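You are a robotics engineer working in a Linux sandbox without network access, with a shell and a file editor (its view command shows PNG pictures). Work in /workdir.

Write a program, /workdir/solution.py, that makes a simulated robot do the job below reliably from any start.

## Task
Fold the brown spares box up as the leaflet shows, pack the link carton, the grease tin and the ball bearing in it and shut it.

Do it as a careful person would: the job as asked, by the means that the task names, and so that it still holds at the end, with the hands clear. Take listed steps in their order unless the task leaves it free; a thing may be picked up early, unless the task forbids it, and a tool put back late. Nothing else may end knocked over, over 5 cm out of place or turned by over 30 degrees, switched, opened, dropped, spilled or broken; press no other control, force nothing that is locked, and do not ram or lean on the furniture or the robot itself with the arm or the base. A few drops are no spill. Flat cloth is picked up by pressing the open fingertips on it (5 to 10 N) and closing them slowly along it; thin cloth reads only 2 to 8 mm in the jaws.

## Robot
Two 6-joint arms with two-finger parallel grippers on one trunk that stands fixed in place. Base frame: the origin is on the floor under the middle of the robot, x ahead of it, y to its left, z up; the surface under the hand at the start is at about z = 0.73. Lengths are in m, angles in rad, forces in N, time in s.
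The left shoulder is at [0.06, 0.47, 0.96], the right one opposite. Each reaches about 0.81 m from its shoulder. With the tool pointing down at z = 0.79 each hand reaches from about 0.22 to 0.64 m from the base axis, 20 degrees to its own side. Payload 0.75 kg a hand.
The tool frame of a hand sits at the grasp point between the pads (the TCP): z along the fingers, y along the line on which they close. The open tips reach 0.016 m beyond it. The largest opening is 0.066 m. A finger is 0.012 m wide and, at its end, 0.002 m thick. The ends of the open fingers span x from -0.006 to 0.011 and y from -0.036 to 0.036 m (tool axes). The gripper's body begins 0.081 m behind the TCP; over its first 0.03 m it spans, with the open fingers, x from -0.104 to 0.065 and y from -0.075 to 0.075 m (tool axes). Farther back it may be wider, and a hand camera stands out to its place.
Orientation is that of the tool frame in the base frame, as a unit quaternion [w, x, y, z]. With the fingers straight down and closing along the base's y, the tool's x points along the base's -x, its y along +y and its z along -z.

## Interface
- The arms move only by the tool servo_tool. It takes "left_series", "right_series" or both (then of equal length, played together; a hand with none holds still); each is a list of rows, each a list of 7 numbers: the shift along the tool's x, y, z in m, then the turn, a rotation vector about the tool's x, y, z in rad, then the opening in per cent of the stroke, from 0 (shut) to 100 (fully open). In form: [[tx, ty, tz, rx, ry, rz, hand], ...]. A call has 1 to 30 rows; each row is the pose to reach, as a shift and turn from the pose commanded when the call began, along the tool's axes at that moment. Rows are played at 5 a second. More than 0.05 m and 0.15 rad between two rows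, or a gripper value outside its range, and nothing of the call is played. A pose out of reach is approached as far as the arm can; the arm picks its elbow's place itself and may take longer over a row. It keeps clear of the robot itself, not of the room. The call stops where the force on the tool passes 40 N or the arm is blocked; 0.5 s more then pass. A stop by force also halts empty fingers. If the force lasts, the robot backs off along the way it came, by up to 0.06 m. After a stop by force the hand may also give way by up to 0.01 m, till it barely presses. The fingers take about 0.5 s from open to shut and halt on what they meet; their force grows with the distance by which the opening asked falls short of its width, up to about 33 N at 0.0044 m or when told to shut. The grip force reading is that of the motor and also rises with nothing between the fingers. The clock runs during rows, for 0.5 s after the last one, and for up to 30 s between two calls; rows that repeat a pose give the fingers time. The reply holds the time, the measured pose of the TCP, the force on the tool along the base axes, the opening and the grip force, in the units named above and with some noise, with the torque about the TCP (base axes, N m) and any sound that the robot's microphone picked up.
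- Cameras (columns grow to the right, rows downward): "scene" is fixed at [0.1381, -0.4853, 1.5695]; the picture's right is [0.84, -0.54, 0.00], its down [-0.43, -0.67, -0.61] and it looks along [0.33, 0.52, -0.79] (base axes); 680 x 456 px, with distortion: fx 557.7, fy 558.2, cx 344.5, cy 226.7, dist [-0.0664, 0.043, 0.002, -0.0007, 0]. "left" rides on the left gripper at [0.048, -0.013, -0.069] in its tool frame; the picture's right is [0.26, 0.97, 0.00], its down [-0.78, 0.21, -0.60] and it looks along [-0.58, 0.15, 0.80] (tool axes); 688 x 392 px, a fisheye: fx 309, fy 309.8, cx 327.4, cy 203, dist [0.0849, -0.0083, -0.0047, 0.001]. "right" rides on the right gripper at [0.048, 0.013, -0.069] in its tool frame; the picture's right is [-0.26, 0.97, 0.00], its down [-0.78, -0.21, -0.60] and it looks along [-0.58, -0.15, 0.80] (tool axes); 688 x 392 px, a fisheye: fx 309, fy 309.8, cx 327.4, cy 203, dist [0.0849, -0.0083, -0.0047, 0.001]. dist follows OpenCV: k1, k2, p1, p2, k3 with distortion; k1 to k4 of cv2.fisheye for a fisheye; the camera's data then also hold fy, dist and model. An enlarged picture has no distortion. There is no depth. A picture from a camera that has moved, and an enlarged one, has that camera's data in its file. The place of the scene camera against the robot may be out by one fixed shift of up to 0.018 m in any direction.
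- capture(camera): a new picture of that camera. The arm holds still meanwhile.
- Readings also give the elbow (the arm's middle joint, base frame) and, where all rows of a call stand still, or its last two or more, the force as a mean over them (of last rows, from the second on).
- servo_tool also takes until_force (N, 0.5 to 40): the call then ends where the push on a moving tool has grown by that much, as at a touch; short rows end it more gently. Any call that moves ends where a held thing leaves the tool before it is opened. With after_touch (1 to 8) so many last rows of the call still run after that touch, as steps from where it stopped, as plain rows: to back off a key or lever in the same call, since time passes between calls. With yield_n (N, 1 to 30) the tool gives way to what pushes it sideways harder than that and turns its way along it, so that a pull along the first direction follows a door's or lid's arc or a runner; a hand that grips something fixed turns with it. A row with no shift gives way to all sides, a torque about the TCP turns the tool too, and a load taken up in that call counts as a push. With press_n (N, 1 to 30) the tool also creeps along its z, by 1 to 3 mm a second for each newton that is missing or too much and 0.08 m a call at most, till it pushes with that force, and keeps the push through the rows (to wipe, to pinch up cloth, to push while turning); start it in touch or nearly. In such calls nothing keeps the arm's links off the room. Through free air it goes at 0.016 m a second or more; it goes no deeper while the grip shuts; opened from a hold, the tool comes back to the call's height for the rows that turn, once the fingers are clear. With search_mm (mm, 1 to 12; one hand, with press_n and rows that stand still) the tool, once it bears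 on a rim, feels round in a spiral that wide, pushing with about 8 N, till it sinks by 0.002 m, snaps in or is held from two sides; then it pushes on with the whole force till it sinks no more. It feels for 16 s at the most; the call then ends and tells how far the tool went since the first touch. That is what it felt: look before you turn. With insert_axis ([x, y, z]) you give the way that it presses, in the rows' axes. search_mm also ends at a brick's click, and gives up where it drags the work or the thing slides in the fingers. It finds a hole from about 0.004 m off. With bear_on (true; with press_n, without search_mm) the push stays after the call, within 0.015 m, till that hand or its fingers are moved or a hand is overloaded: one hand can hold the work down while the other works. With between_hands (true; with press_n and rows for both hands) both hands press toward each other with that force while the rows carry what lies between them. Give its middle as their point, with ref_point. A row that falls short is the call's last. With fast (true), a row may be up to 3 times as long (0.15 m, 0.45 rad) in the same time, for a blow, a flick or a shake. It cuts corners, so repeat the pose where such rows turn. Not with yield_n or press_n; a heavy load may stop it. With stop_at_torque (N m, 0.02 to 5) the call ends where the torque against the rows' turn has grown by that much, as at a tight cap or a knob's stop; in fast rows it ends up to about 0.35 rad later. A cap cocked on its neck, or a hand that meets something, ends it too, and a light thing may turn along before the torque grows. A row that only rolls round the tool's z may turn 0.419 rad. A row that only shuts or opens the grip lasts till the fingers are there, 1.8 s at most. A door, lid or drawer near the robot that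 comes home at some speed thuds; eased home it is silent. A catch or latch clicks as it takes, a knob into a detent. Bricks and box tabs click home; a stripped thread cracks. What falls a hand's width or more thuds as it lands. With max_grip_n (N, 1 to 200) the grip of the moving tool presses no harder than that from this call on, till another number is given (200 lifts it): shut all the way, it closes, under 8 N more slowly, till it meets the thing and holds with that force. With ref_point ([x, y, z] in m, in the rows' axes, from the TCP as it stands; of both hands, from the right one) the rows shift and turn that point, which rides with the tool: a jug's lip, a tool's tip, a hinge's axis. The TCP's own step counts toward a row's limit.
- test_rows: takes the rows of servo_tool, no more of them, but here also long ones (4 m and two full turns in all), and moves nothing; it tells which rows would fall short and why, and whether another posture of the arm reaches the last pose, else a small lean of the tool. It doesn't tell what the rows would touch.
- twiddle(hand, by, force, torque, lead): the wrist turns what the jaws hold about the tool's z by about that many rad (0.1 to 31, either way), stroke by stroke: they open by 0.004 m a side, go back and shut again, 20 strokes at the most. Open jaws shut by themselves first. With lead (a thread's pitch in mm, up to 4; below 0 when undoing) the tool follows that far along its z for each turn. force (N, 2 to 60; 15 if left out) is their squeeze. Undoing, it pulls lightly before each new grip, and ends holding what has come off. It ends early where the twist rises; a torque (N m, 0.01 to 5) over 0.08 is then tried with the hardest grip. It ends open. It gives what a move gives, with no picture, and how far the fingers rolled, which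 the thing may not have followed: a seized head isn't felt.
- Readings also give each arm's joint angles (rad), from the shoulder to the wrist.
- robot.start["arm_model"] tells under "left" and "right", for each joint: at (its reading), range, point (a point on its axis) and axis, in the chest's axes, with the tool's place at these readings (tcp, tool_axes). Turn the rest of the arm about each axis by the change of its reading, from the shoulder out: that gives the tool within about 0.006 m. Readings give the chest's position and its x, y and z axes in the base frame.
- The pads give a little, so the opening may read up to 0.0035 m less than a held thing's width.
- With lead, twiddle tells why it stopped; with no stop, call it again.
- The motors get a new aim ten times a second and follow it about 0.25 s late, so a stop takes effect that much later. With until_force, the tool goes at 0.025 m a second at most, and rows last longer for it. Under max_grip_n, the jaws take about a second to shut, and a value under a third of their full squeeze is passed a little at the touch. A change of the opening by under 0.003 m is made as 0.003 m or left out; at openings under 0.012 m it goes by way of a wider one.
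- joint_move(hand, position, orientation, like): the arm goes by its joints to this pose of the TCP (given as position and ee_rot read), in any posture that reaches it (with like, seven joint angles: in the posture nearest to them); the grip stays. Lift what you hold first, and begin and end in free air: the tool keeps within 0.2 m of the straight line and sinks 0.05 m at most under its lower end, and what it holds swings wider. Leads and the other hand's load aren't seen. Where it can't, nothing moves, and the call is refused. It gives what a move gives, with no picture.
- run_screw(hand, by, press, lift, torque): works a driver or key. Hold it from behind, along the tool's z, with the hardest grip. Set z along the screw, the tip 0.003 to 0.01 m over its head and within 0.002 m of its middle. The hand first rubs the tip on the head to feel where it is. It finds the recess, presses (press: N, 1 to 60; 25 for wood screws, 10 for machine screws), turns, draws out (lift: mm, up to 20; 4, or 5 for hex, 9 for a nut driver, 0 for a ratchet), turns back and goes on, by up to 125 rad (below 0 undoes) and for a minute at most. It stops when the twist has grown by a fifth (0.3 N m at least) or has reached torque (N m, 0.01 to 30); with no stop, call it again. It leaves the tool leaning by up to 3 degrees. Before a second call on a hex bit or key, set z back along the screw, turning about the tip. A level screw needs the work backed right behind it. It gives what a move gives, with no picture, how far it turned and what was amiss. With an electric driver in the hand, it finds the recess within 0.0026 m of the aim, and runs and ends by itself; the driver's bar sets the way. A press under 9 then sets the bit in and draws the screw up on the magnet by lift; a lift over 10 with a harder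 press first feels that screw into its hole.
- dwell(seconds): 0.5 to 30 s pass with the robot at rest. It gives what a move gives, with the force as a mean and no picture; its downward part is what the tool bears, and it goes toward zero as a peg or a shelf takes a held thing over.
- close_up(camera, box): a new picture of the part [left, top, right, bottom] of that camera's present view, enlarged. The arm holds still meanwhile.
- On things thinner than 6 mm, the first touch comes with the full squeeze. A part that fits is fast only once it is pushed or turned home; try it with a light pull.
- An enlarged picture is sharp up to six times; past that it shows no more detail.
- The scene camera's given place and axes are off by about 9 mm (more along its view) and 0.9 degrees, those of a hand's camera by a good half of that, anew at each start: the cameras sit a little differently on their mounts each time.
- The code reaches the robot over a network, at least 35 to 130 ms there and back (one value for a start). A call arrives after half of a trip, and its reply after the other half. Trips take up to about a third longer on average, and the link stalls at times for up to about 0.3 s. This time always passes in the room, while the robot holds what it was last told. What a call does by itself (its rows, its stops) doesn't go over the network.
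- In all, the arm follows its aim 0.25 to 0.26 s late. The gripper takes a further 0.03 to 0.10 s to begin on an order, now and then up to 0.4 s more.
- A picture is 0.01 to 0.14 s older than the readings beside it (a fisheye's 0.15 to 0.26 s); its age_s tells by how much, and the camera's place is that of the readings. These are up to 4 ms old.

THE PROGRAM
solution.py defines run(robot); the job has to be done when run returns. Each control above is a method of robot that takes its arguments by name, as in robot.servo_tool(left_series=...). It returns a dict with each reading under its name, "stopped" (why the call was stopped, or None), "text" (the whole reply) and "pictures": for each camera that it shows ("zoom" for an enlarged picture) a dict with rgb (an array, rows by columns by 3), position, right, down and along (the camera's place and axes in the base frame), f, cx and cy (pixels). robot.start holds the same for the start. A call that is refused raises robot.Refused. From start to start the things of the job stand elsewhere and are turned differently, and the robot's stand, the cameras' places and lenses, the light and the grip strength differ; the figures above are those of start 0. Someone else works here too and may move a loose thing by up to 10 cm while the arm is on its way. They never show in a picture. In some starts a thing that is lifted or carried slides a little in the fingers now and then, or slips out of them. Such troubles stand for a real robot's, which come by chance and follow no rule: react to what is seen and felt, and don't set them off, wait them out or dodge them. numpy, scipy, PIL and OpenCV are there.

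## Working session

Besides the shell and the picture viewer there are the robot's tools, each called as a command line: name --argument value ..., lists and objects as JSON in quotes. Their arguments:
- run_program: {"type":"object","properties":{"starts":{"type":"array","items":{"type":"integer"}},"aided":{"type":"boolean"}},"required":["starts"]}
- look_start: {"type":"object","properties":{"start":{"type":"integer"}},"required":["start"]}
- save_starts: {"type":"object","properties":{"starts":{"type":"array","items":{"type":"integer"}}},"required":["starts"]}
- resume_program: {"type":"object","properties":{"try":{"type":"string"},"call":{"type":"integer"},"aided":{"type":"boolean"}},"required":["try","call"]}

Start 0 reads:
time: 0.0
left_position: [0.2861, 0.0391, 1.0475]
left_ee_rot: [-0.006, 0.003, 1.0, 0.01]
left_force: [0.5, 0.5, 0.1]
left_ft_torque: [0.0, -0.01, -0.01]
left_finger_gap: 0.066
left_grip_force: 0.1
left_joint angles: [1.087, 0.499, 0.0, 0.897, 0.002, 1.772, 1.08]
left_elbow: [0.1508, 0.2969, 1.195]
right_position: [0.3803, -0.2909, 0.9934]
right_ee_rot: [-0.009, -0.002, 1.0, -0.005]
right_force: [-0.3, 0.2, -0.2]
right_ft_torque: [0.01, -0.01, 0.01]
right_finger_gap: 0.066
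right_grip_force: 0.1
right_joint angles: [0.51, 0.061, 0.0, 1.721, 0.0, 1.381, 0.506]
right_elbow: [0.128, -0.4321, 1.256]
chest position: [-0.0, 0.0001, 0.9601]
chest axes: [[1.0, 0.0, 0.0], [0.0, 1.0, 0.0], [0.0, 0.0, 1.0]]
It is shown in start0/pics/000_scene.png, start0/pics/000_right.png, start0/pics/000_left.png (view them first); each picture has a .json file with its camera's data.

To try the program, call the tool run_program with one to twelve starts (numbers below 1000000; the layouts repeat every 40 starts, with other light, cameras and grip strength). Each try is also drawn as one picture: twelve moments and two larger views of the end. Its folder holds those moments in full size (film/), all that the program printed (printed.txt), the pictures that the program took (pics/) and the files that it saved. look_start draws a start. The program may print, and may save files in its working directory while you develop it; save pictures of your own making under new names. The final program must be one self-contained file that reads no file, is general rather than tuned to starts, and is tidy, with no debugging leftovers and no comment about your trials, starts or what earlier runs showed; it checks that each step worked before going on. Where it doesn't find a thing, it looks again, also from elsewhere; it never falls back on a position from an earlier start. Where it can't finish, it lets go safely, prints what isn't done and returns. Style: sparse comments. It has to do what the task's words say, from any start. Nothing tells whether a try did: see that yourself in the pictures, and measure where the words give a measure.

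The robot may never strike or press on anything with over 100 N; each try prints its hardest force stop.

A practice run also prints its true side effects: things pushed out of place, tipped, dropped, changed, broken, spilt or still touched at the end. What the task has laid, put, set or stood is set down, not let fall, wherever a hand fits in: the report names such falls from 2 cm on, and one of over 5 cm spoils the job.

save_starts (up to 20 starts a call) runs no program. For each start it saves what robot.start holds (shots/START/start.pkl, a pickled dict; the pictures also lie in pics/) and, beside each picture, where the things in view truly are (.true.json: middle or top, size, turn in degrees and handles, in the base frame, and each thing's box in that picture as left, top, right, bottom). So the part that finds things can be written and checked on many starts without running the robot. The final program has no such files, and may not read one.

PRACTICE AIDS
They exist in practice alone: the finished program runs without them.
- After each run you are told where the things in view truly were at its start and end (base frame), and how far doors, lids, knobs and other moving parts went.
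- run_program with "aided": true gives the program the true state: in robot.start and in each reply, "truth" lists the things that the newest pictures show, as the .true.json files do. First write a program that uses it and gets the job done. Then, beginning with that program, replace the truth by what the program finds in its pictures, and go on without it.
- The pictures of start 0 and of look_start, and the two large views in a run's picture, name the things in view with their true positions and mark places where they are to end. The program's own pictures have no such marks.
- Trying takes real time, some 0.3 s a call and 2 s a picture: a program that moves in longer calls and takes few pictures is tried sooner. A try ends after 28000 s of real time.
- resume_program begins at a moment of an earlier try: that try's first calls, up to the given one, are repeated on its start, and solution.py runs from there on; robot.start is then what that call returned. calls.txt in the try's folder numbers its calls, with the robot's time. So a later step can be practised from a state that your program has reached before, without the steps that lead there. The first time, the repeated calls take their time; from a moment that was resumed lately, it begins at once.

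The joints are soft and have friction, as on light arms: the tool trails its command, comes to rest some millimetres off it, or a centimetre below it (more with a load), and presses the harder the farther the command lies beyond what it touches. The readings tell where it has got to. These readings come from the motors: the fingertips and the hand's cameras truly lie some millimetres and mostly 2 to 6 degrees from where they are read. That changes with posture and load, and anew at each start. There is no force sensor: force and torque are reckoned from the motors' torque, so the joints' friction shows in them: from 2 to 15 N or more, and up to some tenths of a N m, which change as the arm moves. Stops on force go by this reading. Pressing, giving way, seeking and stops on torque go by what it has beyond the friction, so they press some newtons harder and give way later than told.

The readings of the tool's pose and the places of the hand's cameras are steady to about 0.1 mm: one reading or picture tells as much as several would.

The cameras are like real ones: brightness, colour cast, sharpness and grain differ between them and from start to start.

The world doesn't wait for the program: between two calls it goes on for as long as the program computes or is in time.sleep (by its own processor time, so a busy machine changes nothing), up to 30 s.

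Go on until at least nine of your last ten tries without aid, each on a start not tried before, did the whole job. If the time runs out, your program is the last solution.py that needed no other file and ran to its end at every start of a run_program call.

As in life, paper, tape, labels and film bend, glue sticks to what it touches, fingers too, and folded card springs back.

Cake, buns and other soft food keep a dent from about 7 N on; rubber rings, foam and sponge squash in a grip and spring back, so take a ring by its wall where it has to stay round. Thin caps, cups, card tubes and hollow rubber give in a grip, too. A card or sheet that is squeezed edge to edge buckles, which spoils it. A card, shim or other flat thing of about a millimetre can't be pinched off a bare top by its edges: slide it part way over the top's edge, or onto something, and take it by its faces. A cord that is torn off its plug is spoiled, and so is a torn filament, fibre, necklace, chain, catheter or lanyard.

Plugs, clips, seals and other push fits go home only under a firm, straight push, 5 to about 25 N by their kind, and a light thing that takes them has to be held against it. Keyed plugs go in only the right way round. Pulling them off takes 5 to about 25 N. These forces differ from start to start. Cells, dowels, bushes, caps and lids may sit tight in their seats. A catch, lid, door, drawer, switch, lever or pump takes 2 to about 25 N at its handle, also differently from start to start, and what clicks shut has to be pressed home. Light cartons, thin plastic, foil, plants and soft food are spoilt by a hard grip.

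```bash
cd /workdir; ls -laR . | head -50; nproc; free -g; python3 -c "import cv2, numpy, scipy; print(cv2.__version__, numpy.__version__, scipy.__version__)"; pip list 2>/dev/null | head -80
```

```text
.:
total 16
drwxr-xr-x  4 agent agent 4096 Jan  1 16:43 .
drwxr-xr-x 22 root  root  4096 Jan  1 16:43 ..
drwxr-xr-x  2 agent agent 4096 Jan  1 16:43 pics
drwxr-xr-x  3 agent agent 4096 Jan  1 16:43 start0

./pics:
total 8
drwxr-xr-x 2 agent agent 4096 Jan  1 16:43 .
drwxr-xr-x 4 agent agent 4096 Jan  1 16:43 ..

./start0:
total 12
drwxr-xr-x 3 agent agent 4096 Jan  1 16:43 .
drwxr-xr-x 4 agent agent 4096 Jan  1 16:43 ..
drwxr-xr-x 2 agent agent 4096 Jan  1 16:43 pics

./start0/pics:
total 1188
drwxr-xr-x 2 agent agent   4096 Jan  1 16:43 .
drwxr-xr-x 3 agent agent   4096 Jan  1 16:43 ..
-rw-r--r-- 1 agent agent    273 Jan  1  1970 000_left.json
-rw-r--r-- 1 agent agent 374921 Jan  1  1970 000_left.png
-rw-r--r-- 1 agent agent    277 Jan  1  1970 000_right.json
-rw-r--r-- 1 agent agent 432102 Jan  1  1970 000_right.png
-rw-r--r-- 1 agent agent    276 Jan  1  1970 000_scene.json
-rw-r--r-- 1 agent agent 381772 Jan  1  1970 000_scene.png
2
               total        used        free      shared  buff/cache   available
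Mem:               3           0           3           0           0           3
Swap:              0           0           0
4.12.0 2.3.5 1.16.1
```

View /workdir/start0/pics/000_scene.png

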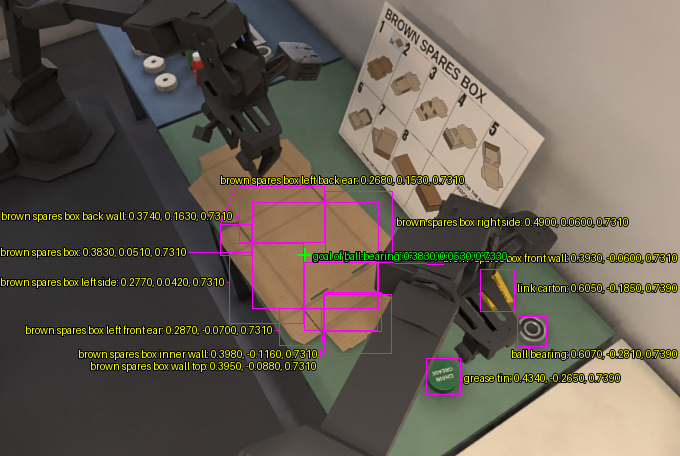

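View /workdir/start0/pics/000_right.png

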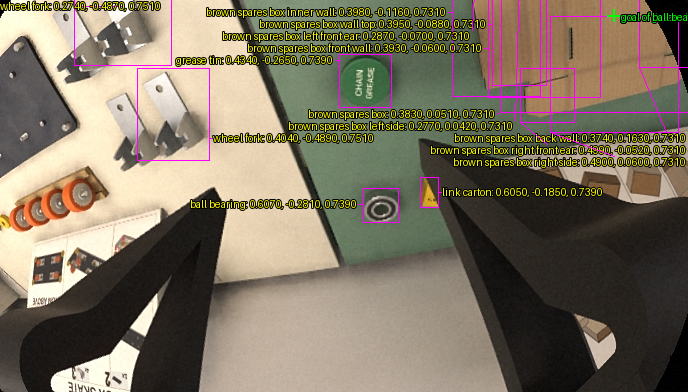

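View /workdir/start0/pics/000_left.png

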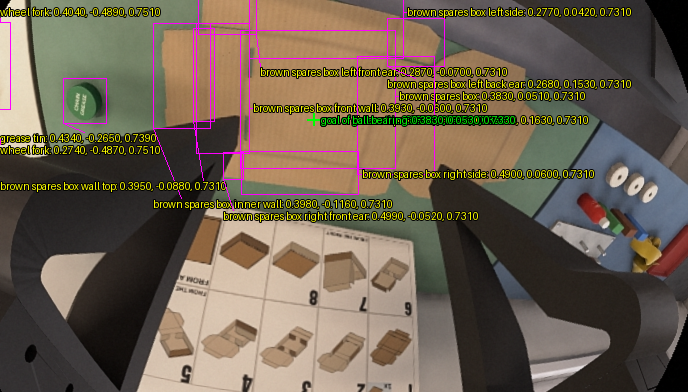

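save_starts --starts '[0,1,2,3,4,5,6,7,8,9,10,11,12,13,14,15,16,17,18,19]'

```text
shots/0: start.pkl, pics/000_scene.true.json, pics/000_right.true.json, pics/000_left.true.json
shots/1: start.pkl, pics/000_scene.true.json, pics/000_right.true.json, pics/000_left.true.json
shots/2: start.pkl, pics/000_scene.true.json, pics/000_right.true.json, pics/000_left.true.json
shots/3: start.pkl, pics/000_scene.true.json, pics/000_right.true.json, pics/000_left.true.json
shots/4: start.pkl, pics/000_scene.true.json, pics/000_right.true.json, pics/000_left.true.json
shots/5: start.pkl, pics/000_scene.true.json, pics/000_right.true.json, pics/000_left.true.json
shots/6: start.pkl, pics/000_scene.true.json, pics/000_right.true.json, pics/000_left.true.json
shots/7: start.pkl, pics/000_scene.true.json, pics/000_right.true.json, pics/000_left.true.json
shots/8: start.pkl, pics/000_scene.true.json, pics/000_right.true.json, pics/000_left.true.json
shots/9: start.pkl, pics/000_scene.true.json, pics/000_right.true.json, pics/000_left.true.json
shots/10: start.pkl, pics/000_scene.true.json, pics/000_right.true.json, pics/000_left.true.json
shots/11: start.pkl, pics/000_scene.true.json, pics/000_right.true.json, pics/000_left.true.json
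shots/12: start.pkl, pics/000_scene.true.json, pics/000_right.true.json, pics/000_left.true.json
shots/13: start.pkl, pics/000_scene.true.json, pics/000_right.true.json, pics/000_left.true.json
shots/14: start.pkl, pics/000_scene.true.json, pics/000_right.true.json, pics/000_left.true.json
shots/15: start.pkl, pics/000_scene.true.json, pics/000_right.true.json, pics/000_left.true.json
shots/16: start.pkl, pics/000_scene.true.json, pics/000_right.true.json, pics/000_left.true.json
shots/17: start.pkl, pics/000_scene.true.json, pics/000_right.true.json, pics/000_left.true.json
shots/18: start.pkl, pics/000_scene.true.json, pics/000_right.true.json, pics/000_left.true.json
shots/19: start.pkl, pics/000_scene.true.json, pics/000_right.true.json, pics/000_left.true.json
```

```bash
cd /workdir; cat start0/pics/*.json; echo; ls -R shots | head -40; cat shots/0/pics/*scene*.true.json
```

```text
{"position": [0.2389, 0.0265, 1.1186], "right": [-0.2501, 0.9679, 0.0234], "down": [0.7847, 0.1885, 0.5905], "along": [0.5671, 0.166, -0.8067], "f": 309.0, "cx": 327.4, "cy": 203.0, "fy": 309.8, "dist": [0.0849, -0.0083, -0.0047, 0.001], "model": "fisheye", "age_s": 0.171}{"position": [0.3342, -0.2779, 1.0635], "right": [0.2534, 0.9673, -0.0147], "down": [0.7872, -0.1972, 0.5844], "along": [0.5623, -0.1596, -0.8113], "f": 309.0, "cx": 327.4, "cy": 203.0, "fy": 309.8, "dist": [0.0849, -0.0083, -0.0047, 0.001], "model": "fisheye", "age_s": 0.211}{"position": [0.1381, -0.4853, 1.5695], "right": [0.8421, -0.5393, 0.0], "down": [-0.4264, -0.6658, -0.6123], "along": [0.3302, 0.5156, -0.7907], "f": 557.7, "cx": 344.5, "cy": 226.7, "fy": 558.2, "dist": [-0.0664, 0.043, 0.002, -0.0007, 0], "model": "radial", "age_s": 0.078}
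shots:
0
1
10
11
12
13
14
15
16
17
18
19
2
3
4
5
6
7
8
9

shots/0:
pics
start.pkl

shots/0/pics:
000_left.json
000_left.png
000_left.true.json
000_right.json
000_right.png
000_right.true.json
000_scene.json
000_scene.png
000_scene.true.json

shots/1:
pics
start.pkl
{"time_s": 0.0, "things": [{"name": "brown spares box", "centre": [0.383, 0.051, 0.731], "size": [0.163, 0.173, 0.003], "yaw": 5.0, "tilt": 0, "foot_top_z": [0.73, 0.733], "box": [252, 202, 378, 308]}, {"name": "link carton", "centre": [0.605, -0.185, 0.739], "size": [0.072, 0.042, 0.018], "yaw": -106.0, "tilt": 0, "foot_top_z": [0.73, 0.748], "box": [480, 269, 514, 311]}, {"name": "brown spares box inside", "top": [0.383, 0.053, 0.733], "size": [0.136, 0.136], "yaw": 5.0}, {"name": "grease tin", "centre": [0.434, -0.265, 0.739], "size": [0.052, 0.052, 0.018], "yaw": 164.0, "tilt": 0, "foot_top_z": [0.73, 0.748], "box": [426, 358, 460, 394]}, {"name": "ball bearing", "centre": [0.607, -0.281, 0.739], "size": [0.047, 0.047, 0.018], "yaw": -152.0, "tilt": 0, "foot_top_z": [0.73, 0.748], "box": [517, 316, 546, 346]}, {"name": "brown spares box inner wall", "centre": [0.398, -0.116, 0.731], "handles": [[0.399, -0.133, 0.731]], "moves": "turns", "axis": [-1.0, -0.08, 0.0], "pivot": [0.396, -0.091, 0.731], "now": -0.0, "shut_open": [90.0, 0.0], "box": [324, 294, 391, 353]}, {"name": "brown spares box left side", "centre": [0.277, 0.042, 0.731], "moves": "turns", "axis": [-0.08, 1.0, 0.0], "pivot": [0.302, 0.045, 0.731], "now": 0.0, "shut_open": [90.0, 0.0], "box": [229, 243, 303, 323]}, {"name": "wheel fork", "centre": [0.404, -0.489, 0.751], "size": [0.036, 0.092, 0.043], "yaw": -88.0, "tilt": 0, "foot_top_z": [0.73, 0.773]}, {"name": "brown spares box wall top", "centre": [0.395, -0.088, 0.731], "moves": "turns",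 "axis": [-1.0, -0.08, 0.0], "pivot": [0.395, -0.085, 0.731], "now": -0.0, "shut_open": [90.0, 0.0], "box": [323, 292, 381, 331]}, {"name": "brown spares box left front ear", "centre": [0.287, -0.07, 0.731], "handles": [[0.299, -0.091, 0.731]], "moves": "turns", "axis": [-1.0, -0.08, 0.0], "pivot": [0.284, -0.04, 0.731], "now": -0.0, "shut_open": [90.0, 0.0], "box": [279, 308, 321, 345]}, {"name": "brown spares box left back ear", "centre": [0.268, 0.153, 0.731], "handles": [[0.276, 0.176, 0.731]], "moves": "turns", "axis": [1.0, 0.08, 0.0], "pivot": [0.27, 0.125, 0.731], "now": 0.0, "shut_open": [90.0, 0.0], "box": [220, 224, 251, 255]}, {"name": "wheel fork", "centre": [0.274, -0.487, 0.751], "size": [0.036, 0.092, 0.043], "yaw": -92.0, "tilt": 0, "foot_top_z": [0.73, 0.773]}, {"name": "brown spares box front wall", "centre": [0.393, -0.06, 0.731], "moves": "turns", "axis": [-1.0, -0.08, 0.0], "pivot": [0.391, -0.035, 0.731], "now": -0.0, "shut_open": [90.0, 0.0], "box": [304, 262, 377, 330]}, {"name": "brown spares box back wall", "centre": [0.374, 0.163, 0.731], "moves": "turns", "axis": [1.0, 0.08, 0.0], "pivot": [0.376, 0.138, 0.731], "now": -0.0, "shut_open": [90.0, 0.0], "box": [239, 186, 324, 242]}, {"name": "brown spares box right front ear", "centre": [0.499, -0.052, 0.731], "handles": [[0.497, -0.075, 0.731]], "moves": "turns", "axis": [-1.0, -0.08, 0.0], "pivot": [0.497, -0.022, 0.731], "now": -0.0, "shut_open": [90.0, 0.0]}, {"name": "brown spares box right side", "centre": [0.49, 0.06, 0.731], "moves": "turns", "axis": [0.08, -1.0, 0.0], "pivot": [0.465, 0.058, 0.731], "now": 0.0, "shut_open": [90.0, 0.0], "box": [325, 191, 392, 259]}]}
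```

```bash
cd /workdir; python3 -c "
import json,pickle
for c in ['scene','left','right']:
    d=json.load(open(f'shots/0/pics/000_{c}.true.json'))
    print(c)
    for t in d['things']:
        print('  ',{k:v for k,v in t.items() if k!='box'})
s=pickle.load(open('shots/0/start.pkl','rb'))
for k,v in s.items():
    if k!='pictures': print(k,':',v)
"
```

```text
scene
   {'name': 'brown spares box', 'centre': [0.383, 0.051, 0.731], 'size': [0.163, 0.173, 0.003], 'yaw': 5.0, 'tilt': 0, 'foot_top_z': [0.73, 0.733]}
   {'name': 'link carton', 'centre': [0.605, -0.185, 0.739], 'size': [0.072, 0.042, 0.018], 'yaw': -106.0, 'tilt': 0, 'foot_top_z': [0.73, 0.748]}
   {'name': 'brown spares box inside', 'top': [0.383, 0.053, 0.733], 'size': [0.136, 0.136], 'yaw': 5.0}
   {'name': 'grease tin', 'centre': [0.434, -0.265, 0.739], 'size': [0.052, 0.052, 0.018], 'yaw': 164.0, 'tilt': 0, 'foot_top_z': [0.73, 0.748]}
   {'name': 'ball bearing', 'centre': [0.607, -0.281, 0.739], 'size': [0.047, 0.047, 0.018], 'yaw': -152.0, 'tilt': 0, 'foot_top_z': [0.73, 0.748]}
   {'name': 'brown spares box inner wall', 'centre': [0.398, -0.116, 0.731], 'handles': [[0.399, -0.133, 0.731]], 'moves': 'turns', 'axis': [-1.0, -0.08, 0.0], 'pivot': [0.396, -0.091, 0.731], 'now': -0.0, 'shut_open': [90.0, 0.0]}
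   {'name': 'brown spares box left side', 'centre': [0.277, 0.042, 0.731], 'moves': 'turns', 'axis': [-0.08, 1.0, 0.0], 'pivot': [0.302, 0.045, 0.731], 'now': 0.0, 'shut_open': [90.0, 0.0]}
   {'name': 'wheel fork', 'centre': [0.404, -0.489, 0.751], 'size': [0.036, 0.092, 0.043], 'yaw': -88.0, 'tilt': 0, 'foot_top_z': [0.73, 0.773]}
   {'name': 'brown spares box wall top', 'centre': [0.395, -0.088, 0.731], 'moves': 'turns', 'axis': [-1.0, -0.08, 0.0], 'pivot': [0.395, -0.085, 0.731], 'now': -0.0, 'shut_open': [90.0, 0.0]}
   {'name': 'brown spares box left front ear', 'centre': [0.287, -0.07, 0.731], 'handles': [[0.299, -0.091, 0.731]], 'moves': 'turns', 'axis': [-1.0, -0.08, 0.0], 'pivot': [0.284, -0.04, 0.731], 'now': -0.0, 'shut_open': [90.0, 0.0]}
   {'name': 'brown spares box left back ear', 'centre': [0.268, 0.153, 0.731], 'handles': [[0.276, 0.176, 0.731]], 'moves': 'turns', 'axis': [1.0, 0.08, 0.0], 'pivot': [0.27, 0.125, 0.731], 'now': 0.0, 'shut_open': [90.0, 0.0]}
   {'name': 'wheel fork', 'centre': [0.274, -0.487, 0.751], 'size': [0.036, 0.092, 0.043], 'yaw': -92.0, 'tilt': 0, 'foot_top_z': [0.73, 0.773]}
   {'name': 'brown spares box front wall', 'centre': [0.393, -0.06, 0.731], 'moves': 'turns', 'axis': [-1.0, -0.08, 0.0], 'pivot': [0.391, -0.035, 0.731], 'now': -0.0, 'shut_open': [90.0, 0.0]}
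   {'name': 'brown spares box back wall', 'centre': [0.374, 0.163, 0.731], 'moves': 'turns', 'axis': [1.0, 0.08, 0.0], 'pivot': [0.376, 0.138, 0.731], 'now': -0.0, 'shut_open': [90.0, 0.0]}
   {'name': 'brown spares box right front ear', 'centre': [0.499, -0.052, 0.731], 'handles': [[0.497, -0.075, 0.731]], 'moves': 'turns', 'axis': [-1.0, -0.08, 0.0], 'pivot': [0.497, -0.022, 0.731], 'now': -0.0, 'shut_open': [90.0, 0.0]}
   {'name': 'brown spares box right side', 'centre': [0.49, 0.06, 0.731], 'moves': 'turns', 'axis': [0.08, -1.0, 0.0], 'pivot': [0.465, 0.058, 0.731], 'now': 0.0, 'shut_open': [90.0, 0.0]}
left
   {'name': 'brown spares box', 'centre': [0.383, 0.051, 0.731], 'size': [0.163, 0.173, 0.003], 'yaw': 5.0, 'tilt': 0, 'foot_top_z': [0.73, 0.733]}
   {'name': 'link carton', 'centre': [0.605, -0.185, 0.739], 'size': [0.072, 0.042, 0.018], 'yaw': -106.0, 'tilt': 0, 'foot_top_z': [0.73, 0.748]}
   {'name': 'brown spares box inside', 'top': [0.383, 0.053, 0.733], 'size': [0.136, 0.136], 'yaw': 5.0}
   {'name': 'grease tin', 'centre': [0.434, -0.265, 0.739], 'size': [0.052, 0.052, 0.018], 'yaw': 164.0, 'tilt': 0, 'foot_top_z': [0.73, 0.748]}
   {'name': 'ball bearing', 'centre': [0.607, -0.281, 0.739], 'size': [0.047, 0.047, 0.018], 'yaw': -152.0, 'tilt': 0, 'foot_top_z': [0.73, 0.748]}
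   {'name': 'brown spares box inner wall', 'centre': [0.398, -0.116, 0.731], 'handles': [[0.399, -0.133, 0.731]], 'moves': 'turns', 'axis': [-1.0, -0.08, 0.0], 'pivot': [0.396, -0.091, 0.731], 'now': -0.0, 'shut_open': [90.0, 0.0]}
   {'name': 'brown spares box left side', 'centre': [0.277, 0.042, 0.731], 'moves': 'turns', 'axis': [-0.08, 1.0, 0.0], 'pivot': [0.302, 0.045, 0.731], 'now': 0.0, 'shut_open': [90.0, 0.0]}
   {'name': 'wheel fork', 'centre': [0.404, -0.489, 0.751], 'size': [0.036, 0.092, 0.043], 'yaw': -88.0, 'tilt': 0, 'foot_top_z': [0.73, 0.773]}
   {'name': 'brown spares box wall top', 'centre': [0.395, -0.088, 0.731], 'moves': 'turns', 'axis': [-1.0, -0.08, 0.0], 'pivot': [0.395, -0.085, 0.731], 'now': -0.0, 'shut_open': [90.0, 0.0]}
   {'name': 'brown spares box left front ear', 'centre': [0.287, -0.07, 0.731], 'handles': [[0.299, -0.091, 0.731]], 'moves': 'turns', 'axis': [-1.0, -0.08, 0.0], 'pivot': [0.284, -0.04, 0.731], 'now': -0.0, 'shut_open': [90.0, 0.0]}
   {'name': 'brown spares box left back ear', 'centre': [0.268, 0.153, 0.731], 'handles': [[0.276, 0.176, 0.731]], 'moves': 'turns', 'axis': [1.0, 0.08, 0.0], 'pivot': [0.27, 0.125, 0.731], 'now': 0.0, 'shut_open': [90.0, 0.0]}
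   {'name': 'wheel fork', 'centre': [0.274, -0.487, 0.751], 'size': [0.036, 0.092, 0.043], 'yaw': -92.0, 'tilt': 0, 'foot_top_z': [0.73, 0.773]}
   {'name': 'brown spares box front wall', 'centre': [0.393, -0.06, 0.731], 'moves': 'turns', 'axis': [-1.0, -0.08, 0.0], 'pivot': [0.391, -0.035, 0.731], 'now': -0.0, 'shut_open': [90.0, 0.0]}
   {'name': 'brown spares box back wall', 'centre': [0.374, 0.163, 0.731], 'moves': 'turns', 'axis': [1.0, 0.08, 0.0], 'pivot': [0.376, 0.138, 0.731], 'now': -0.0, 'shut_open': [90.0, 0.0]}
   {'name': 'brown spares box right front ear', 'centre': [0.499, -0.052, 0.731], 'handles': [[0.497, -0.075, 0.731]], 'moves': 'turns', 'axis': [-1.0, -0.08, 0.0], 'pivot': [0.497, -0.022, 0.731], 'now': -0.0, 'shut_open': [90.0, 0.0]}
   {'name': 'brown spares box right side', 'centre': [0.49, 0.06, 0.731], 'moves': 'turns', 'axis': [0.08, -1.0, 0.0], 'pivot': [0.465, 0.058, 0.731], 'now': 0.0, 'shut_open': [90.0, 0.0]}
right
   {'name': 'brown spares box', 'centre': [0.383, 0.051, 0.731], 'size': [0.163, 0.173, 0.003], 'yaw': 5.0, 'tilt': 0, 'foot_top_z': [0.73, 0.733]}
   {'name': 'link carton', 'centre': [0.605, -0.185, 0.739], 'size': [0.072, 0.042, 0.018], 'yaw': -106.0, 'tilt': 0, 'foot_top_z': [0.73, 0.748]}
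   {'name': 'brown spares box inside', 'top': [0.383, 0.053, 0.733], 'size': [0.136, 0.136], 'yaw': 5.0}
   {'name': 'grease tin', 'centre': [0.434, -0.265, 0.739], 'size': [0.052, 0.052, 0.018], 'yaw': 164.0, 'tilt': 0, 'foot_top_z': [0.73, 0.748]}
   {'name': 'ball bearing', 'centre': [0.607, -0.281, 0.739], 'size': [0.047, 0.047, 0.018], 'yaw': -152.0, 'tilt': 0, 'foot_top_z': [0.73, 0.748]}
   {'name': 'brown spares box inner wall', 'centre': [0.398, -0.116, 0.731], 'handles': [[0.399, -0.133, 0.731]], 'moves': 'turns', 'axis': [-1.0, -0.08, 0.0], 'pivot': [0.396, -0.091, 0.731], 'now': -0.0, 'shut_open': [90.0, 0.0]}
   {'name': 'brown spares box left side', 'centre': [0.277, 0.042, 0.731], 'moves': 'turns', 'axis': [-0.08, 1.0, 0.0], 'pivot': [0.302, 0.045, 0.731], 'now': 0.0, 'shut_open': [90.0, 0.0]}
   {'name': 'wheel fork', 'centre': [0.404, -0.489, 0.751], 'size': [0.036, 0.092, 0.043], 'yaw': -88.0, 'tilt': 0, 'foot_top_z': [0.73, 0.773]}
   {'name': 'brown spares box wall top', 'centre': [0.395, -0.088, 0.731], 'moves': 'turns', 'axis': [-1.0, -0.08, 0.0], 'pivot': [0.395, -0.085, 0.731], 'now': -0.0, 'shut_open': [90.0, 0.0]}
   {'name': 'brown spares box left front ear', 'centre': [0.287, -0.07, 0.731], 'handles': [[0.299, -0.091, 0.731]], 'moves': 'turns', 'axis': [-1.0, -0.08, 0.0], 'pivot': [0.284, -0.04, 0.731], 'now': -0.0, 'shut_open': [90.0, 0.0]}
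   {'name': 'brown spares box left back ear', 'centre': [0.268, 0.153, 0.731], 'handles': [[0.276, 0.176, 0.731]], 'moves': 'turns', 'axis': [1.0, 0.08, 0.0], 'pivot': [0.27, 0.125, 0.731], 'now': 0.0, 'shut_open': [90.0, 0.0]}
   {'name': 'wheel fork', 'centre': [0.274, -0.487, 0.751], 'size': [0.036, 0.092, 0.043], 'yaw': -92.0, 'tilt': 0, 'foot_top_z': [0.73, 0.773]}
   {'name': 'brown spares box front wall', 'centre': [0.393, -0.06, 0.731], 'moves': 'turns', 'axis': [-1.0, -0.08, 0.0], 'pivot': [0.391, -0.035, 0.731], 'now': -0.0, 'shut_open': [90.0, 0.0]}
   {'name': 'brown spares box back wall', 'centre': [0.374, 0.163, 0.731], 'moves': 'turns', 'axis': [1.0, 0.08, 0.0], 'pivot': [0.376, 0.138, 0.731], 'now': -0.0, 'shut_open': [90.0, 0.0]}
   {'name': 'brown spares box right front ear', 'centre': [0.499, -0.052, 0.731], 'handles': [[0.497, -0.075, 0.731]], 'moves': 'turns', 'axis': [-1.0, -0.08, 0.0], 'pivot': [0.497, -0.022, 0.731], 'now': -0.0, 'shut_open': [90.0, 0.0]}
   {'name': 'brown spares box right side', 'centre': [0.49, 0.06, 0.731], 'moves': 'turns', 'axis': [0.08, -1.0, 0.0], 'pivot': [0.465, 0.058, 0.731], 'now': 0.0, 'shut_open': [90.0, 0.0]}
stopped : None
text : time: 0.0
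left_position: [0.2861, 0.0391, 1.0475]
left_ee_rot: [-0.006, 0.003, 1.0, 0.01]
left_force: [0.5, 0.5, 0.1]
left_ft_torque: [0.0, -0.01, -0.01]
left_finger_gap: 0.066
left_grip_force: 0.1
left_joint angles: [1.087, 0.499, 0.0, 0.897, 0.002, 1.772, 1.08]
left_elbow: [0.1508, 0.2969, 1.195]
right_position: [0.3803, -0.2909, 0.9934]
right_ee_rot: [-0.009, -0.002, 1.0, -0.005]
right_force: [-0.3, 0.2, -0.2]
right_ft_torque: [0.01, -0.01, 0.01]
right_finger_gap: 0.066
right_grip_force: 0.1
right_joint angles: [0.51, 0.061, 0.0, 1.721, 0.0, 1.381, 0.506]
right_elbow: [0.128, -0.4321, 1.256]
chest position: [-0.0, 0.0001, 0.9601]
chest axes: [[1.0, 0.0, 0.0], [0.0, 1.0, 0.0], [0.0, 0.0, 1.0]]
time : 0.0
left_position : [0.2861, 0.0391, 1.0475]
left_ee_rot : [-0.006, 0.003, 1.0, 0.01]
left_force : [0.5, 0.5, 0.1]
left_ft_torque : [0.0, -0.01, -0.01]
left_finger_gap : 0.066
left_grip_force : 0.1
left_joint angles : [1.087, 0.499, 0.0, 0.897, 0.002, 1.772, 1.08]
left_elbow : [0.1508, 0.2969, 1.195]
right_position : [0.3803, -0.2909, 0.9934]
right_ee_rot : [-0.009, -0.002, 1.0, -0.005]
right_force : [-0.3, 0.2, -0.2]
right_ft_torque : [0.01, -0.01, 0.01]
right_finger_gap : 0.066
right_grip_force : 0.1
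right_joint angles : [0.51, 0.061, 0.0, 1.721, 0.0, 1.381, 0.506]
right_elbow : [0.128, -0.4321, 1.256]
chest position : [-0.0, 0.0001, 0.9601]
chest axes : [[1.0, 0.0, 0.0], [0.0, 1.0, 0.0], [0.0, 0.0, 1.0]]
arm_model : {'left': {'at': [1.08682, 0.49882, 0.0, 0.89658, 0.00157, 1.77099, 1.08071], 'range': [[-3.05433, 3.05433], [-1.81514, 1.22173], [0.0, 0.0], [0.03491, 3.10669], [-3.05433, 3.05433], [-1.8326, 2.19911], [-3.05433, 3.05433]], 'point': [[0.06, 0.47, -0.048], [0.06, 0.47, 0.0], [0.06, 0.47, 0.0], [0.1511, 0.2967, 0.2349], [0.2428, 0.1224, 0.2698], [0.2886, 0.0352, 0.2873], [0.2872, 0.0374, 0.1826]], 'axis': [[0.0, 0.0, -1.0], [0.8851, 0.4653, 0.0], [0.0, 0.0, 0.0], [0.8851, 0.4653, 0.0], [-0.4582, 0.8716, -0.1745], [0.8853, 0.4651, -0.0015], [0.0129, -0.0213, 0.9997]], 'slides': [False, False, False, False, False, False, False], 'tcp': [0.2861, 0.0394, 0.0876], 'tool_axes': [[-0.9999, 0.0054, 0.0122], [0.0057, 0.9998, 0.0212], [-0.0121, 0.0213, -0.9997]]}, 'right': {'at': [0.51016, 0.06109, 0.0, 1.72002, 0.00017, 1.38143, 0.50649], 'range': [[-3.05433, 3.05433], [-1.81514, 1.22173], [0.0, 0.0], [0.03491, 3.10669], [-3.05433, 3.05433], [-1.8326, 2.19911], [-3.05433, 3.05433]], 'point': [[0.06, -0.47, -0.0481], [0.06, -0.47, 0.0], [0.06, -0.47, 0.0], [0.1278, -0.432, 0.2958], [0.2985, -0.3365, 0.2541], [0.3839, -0.2888, 0.2332], [0.3819, -0.2898, 0.1285]], 'axis': [[0.0, 0.0, 1.0], [-0.4883, 0.8727, 0.0], [0.0, 0.0, 0.0], [-0.4883, 0.8727, 0.0], [0.8534, 0.4776, -0.2087], [-0.4883, 0.8727, 0.0002], [-0.0183, -0.01, -0.9998]], 'slides': [False, False, False, False, False, False, False], 'tcp': [0.3803, -0.2908, 0.0335], 'tool_axes': [[-0.9998, -0.0028, 0.0176], [-0.003, 0.9999, -0.01], [-0.0175, -0.01, -0.9998]]}}
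```

```bash
cd /workdir; python3 -c "
import cv2,numpy as np
ims=[cv2.imread(f'shots/{i}/pics/000_scene.png') for i in range(12)]
print([i.shape for i in ims])
ims=[cv2.resize(i,(680,456)) for i in ims]
m=np.vstack([np.hstack(ims[r*3:r*3+3]) for r in range(4)])
cv2.imwrite('pics/m1.png',m)
"
```

```text
[(456, 680, 3), (456, 680, 3), (456, 680, 3), (456, 680, 3), (456, 680, 3), (456, 680, 3), (456, 680, 3), (456, 680, 3), (456, 680, 3), (456, 680, 3), (456, 680, 3), (456, 680, 3)]
```

View /workdir/pics/m1.png

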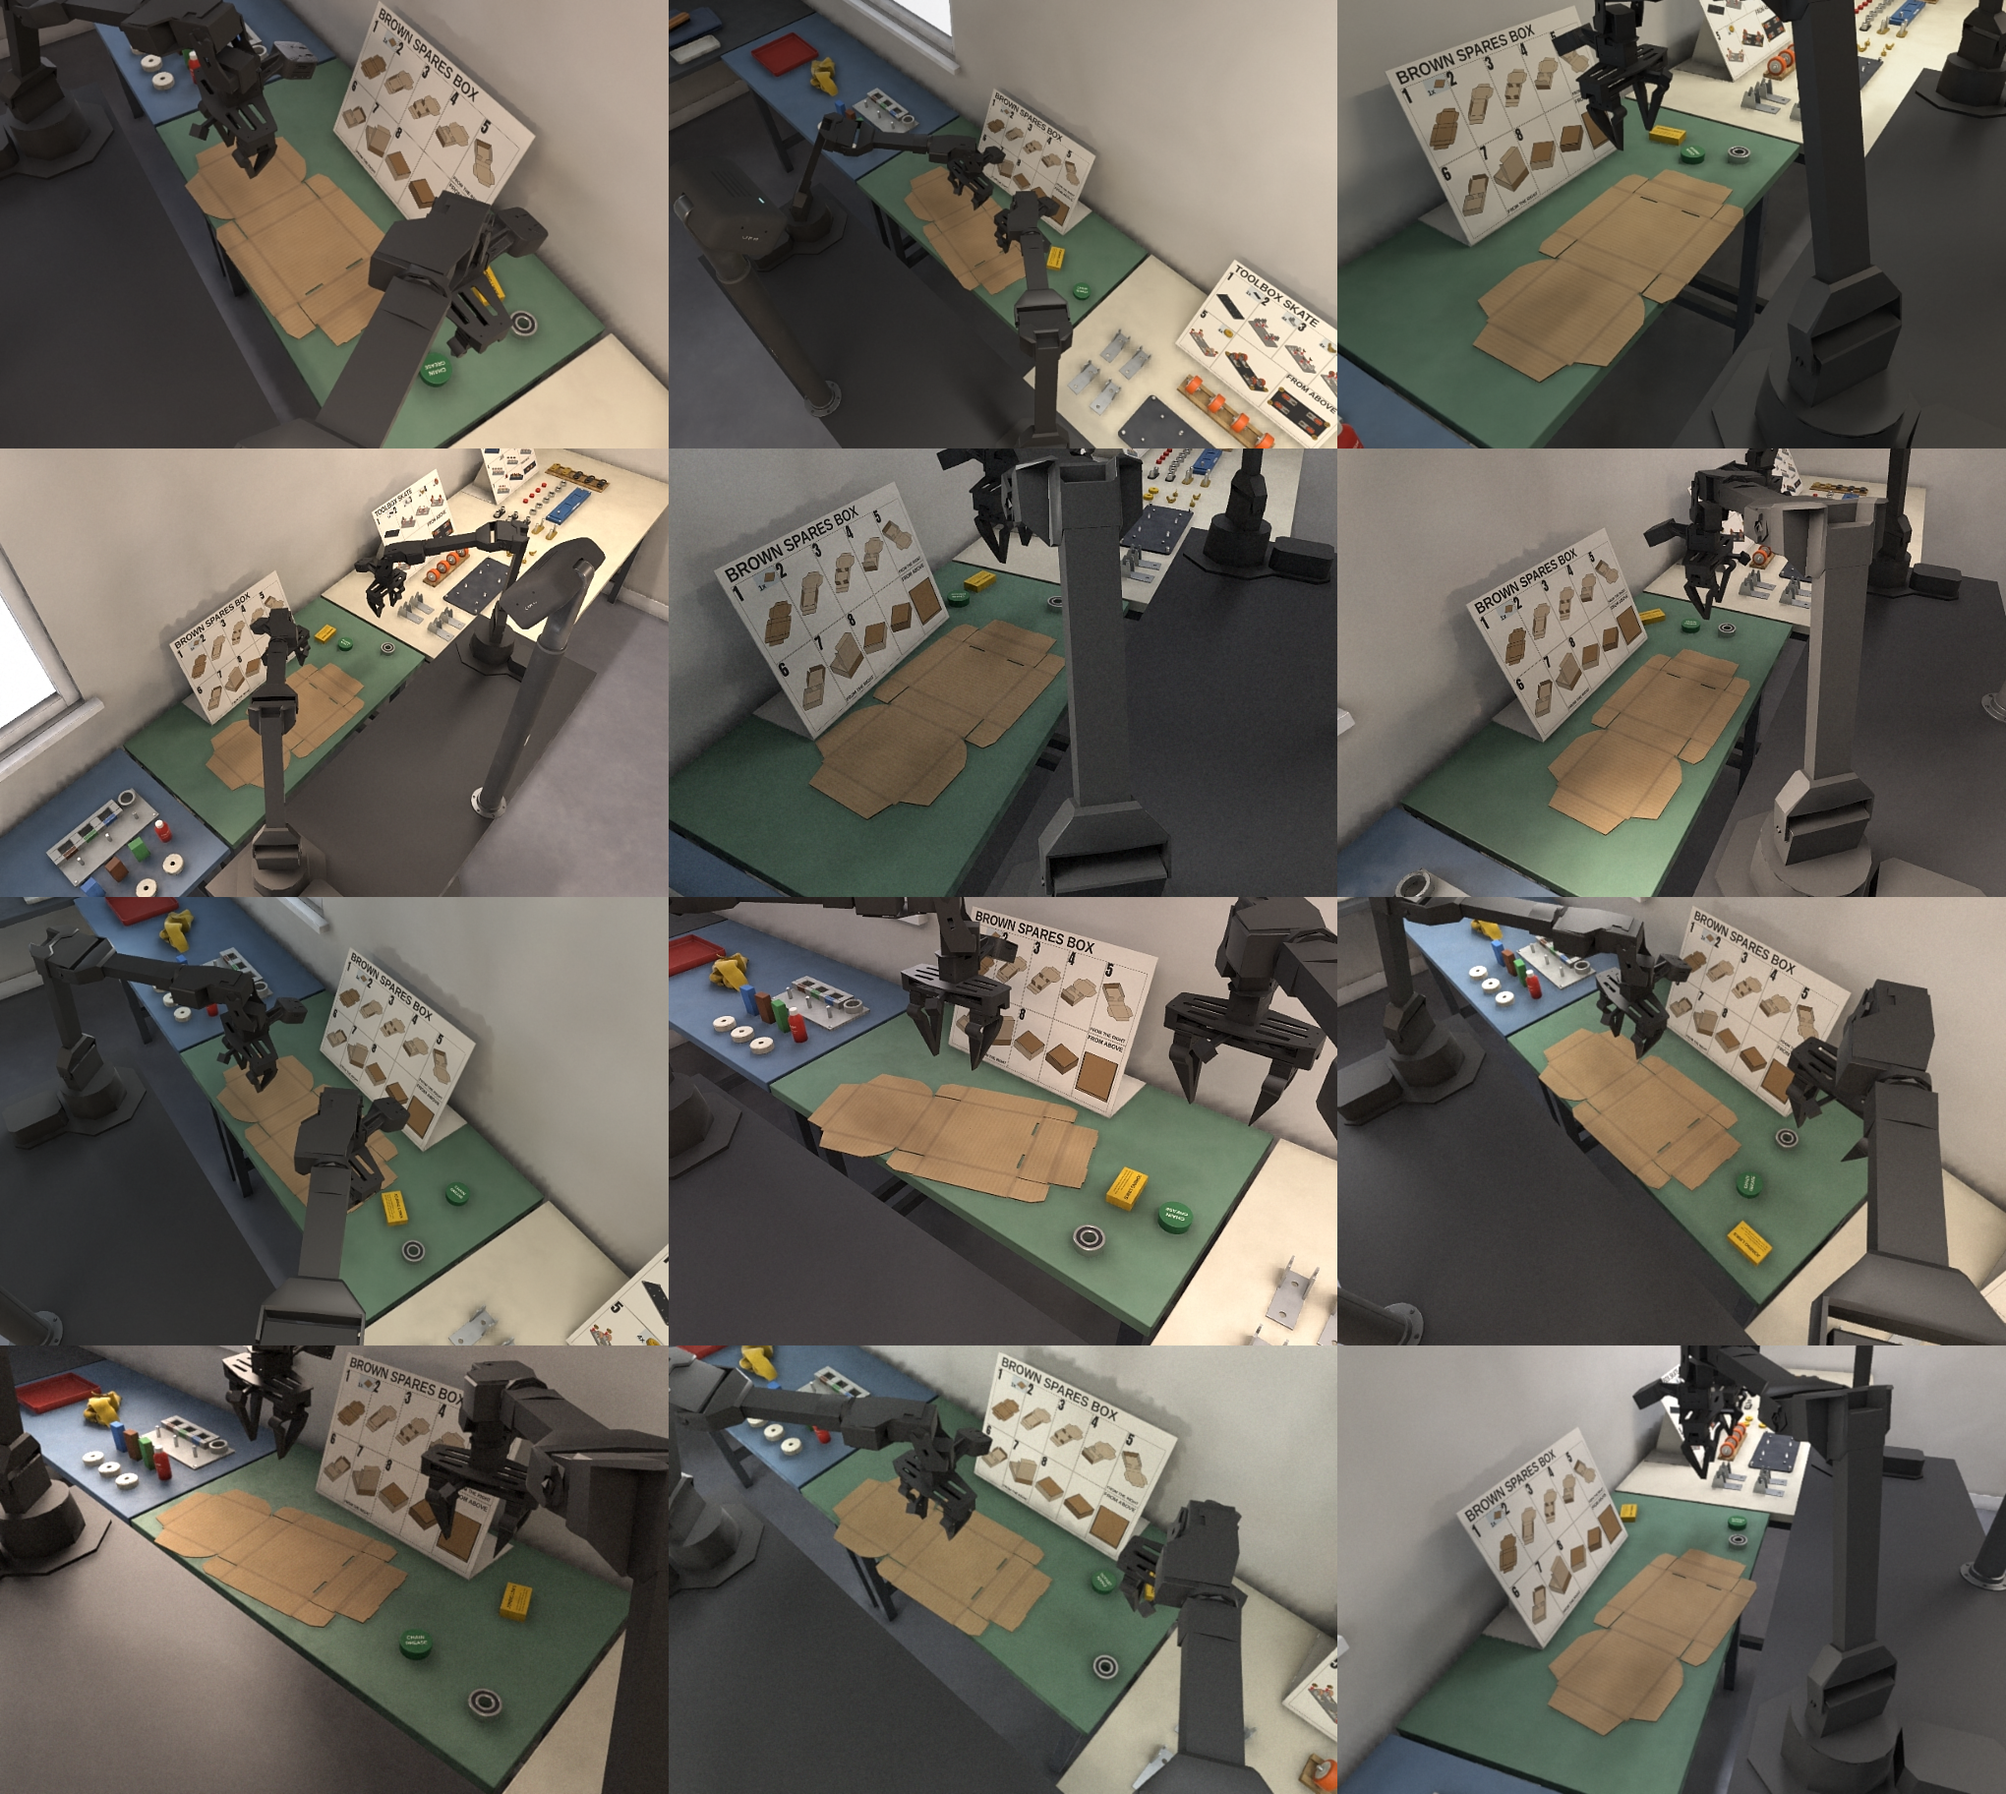

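save_starts --starts '[20,21,22,23,24,25,26,27,28,29,30,31,32,33,34,35,36,37,38,39]'

```text
shots/20: start.pkl, pics/000_scene.true.json, pics/000_right.true.json, pics/000_left.true.json
shots/21: start.pkl, pics/000_scene.true.json, pics/000_right.true.json, pics/000_left.true.json
shots/22: start.pkl, pics/000_scene.true.json, pics/000_right.true.json, pics/000_left.true.json
shots/23: start.pkl, pics/000_scene.true.json, pics/000_right.true.json, pics/000_left.true.json
shots/24: start.pkl, pics/000_scene.true.json, pics/000_right.true.json, pics/000_left.true.json
shots/25: start.pkl, pics/000_scene.true.json, pics/000_right.true.json, pics/000_left.true.json
shots/26: start.pkl, pics/000_scene.true.json, pics/000_right.true.json, pics/000_left.true.json
shots/27: start.pkl, pics/000_scene.true.json, pics/000_right.true.json, pics/000_left.true.json
shots/28: start.pkl, pics/000_scene.true.json, pics/000_right.true.json, pics/000_left.true.json
shots/29: start.pkl, pics/000_scene.true.json, pics/000_right.true.json, pics/000_left.true.json
shots/30: start.pkl, pics/000_scene.true.json, pics/000_right.true.json, pics/000_left.true.json
shots/31: start.pkl, pics/000_scene.true.json, pics/000_right.true.json, pics/000_left.true.json
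shots/32: start.pkl, pics/000_scene.true.json, pics/000_right.true.json, pics/000_left.true.json
shots/33: start.pkl, pics/000_scene.true.json, pics/000_right.true.json, pics/000_left.true.json
shots/34: start.pkl, pics/000_scene.true.json, pics/000_right.true.json, pics/000_left.true.json
shots/35: start.pkl, pics/000_scene.true.json, pics/000_right.true.json, pics/000_left.true.json
shots/36: start.pkl, pics/000_scene.true.json, pics/000_right.true.json, pics/000_left.true.json
shots/37: start.pkl, pics/000_scene.true.json, pics/000_right.true.json, pics/000_left.true.json
shots/38: start.pkl, pics/000_scene.true.json, pics/000_right.true.json, pics/000_left.true.json
shots/39: start.pkl, pics/000_scene.true.json, pics/000_right.true.json, pics/000_left.true.json
```

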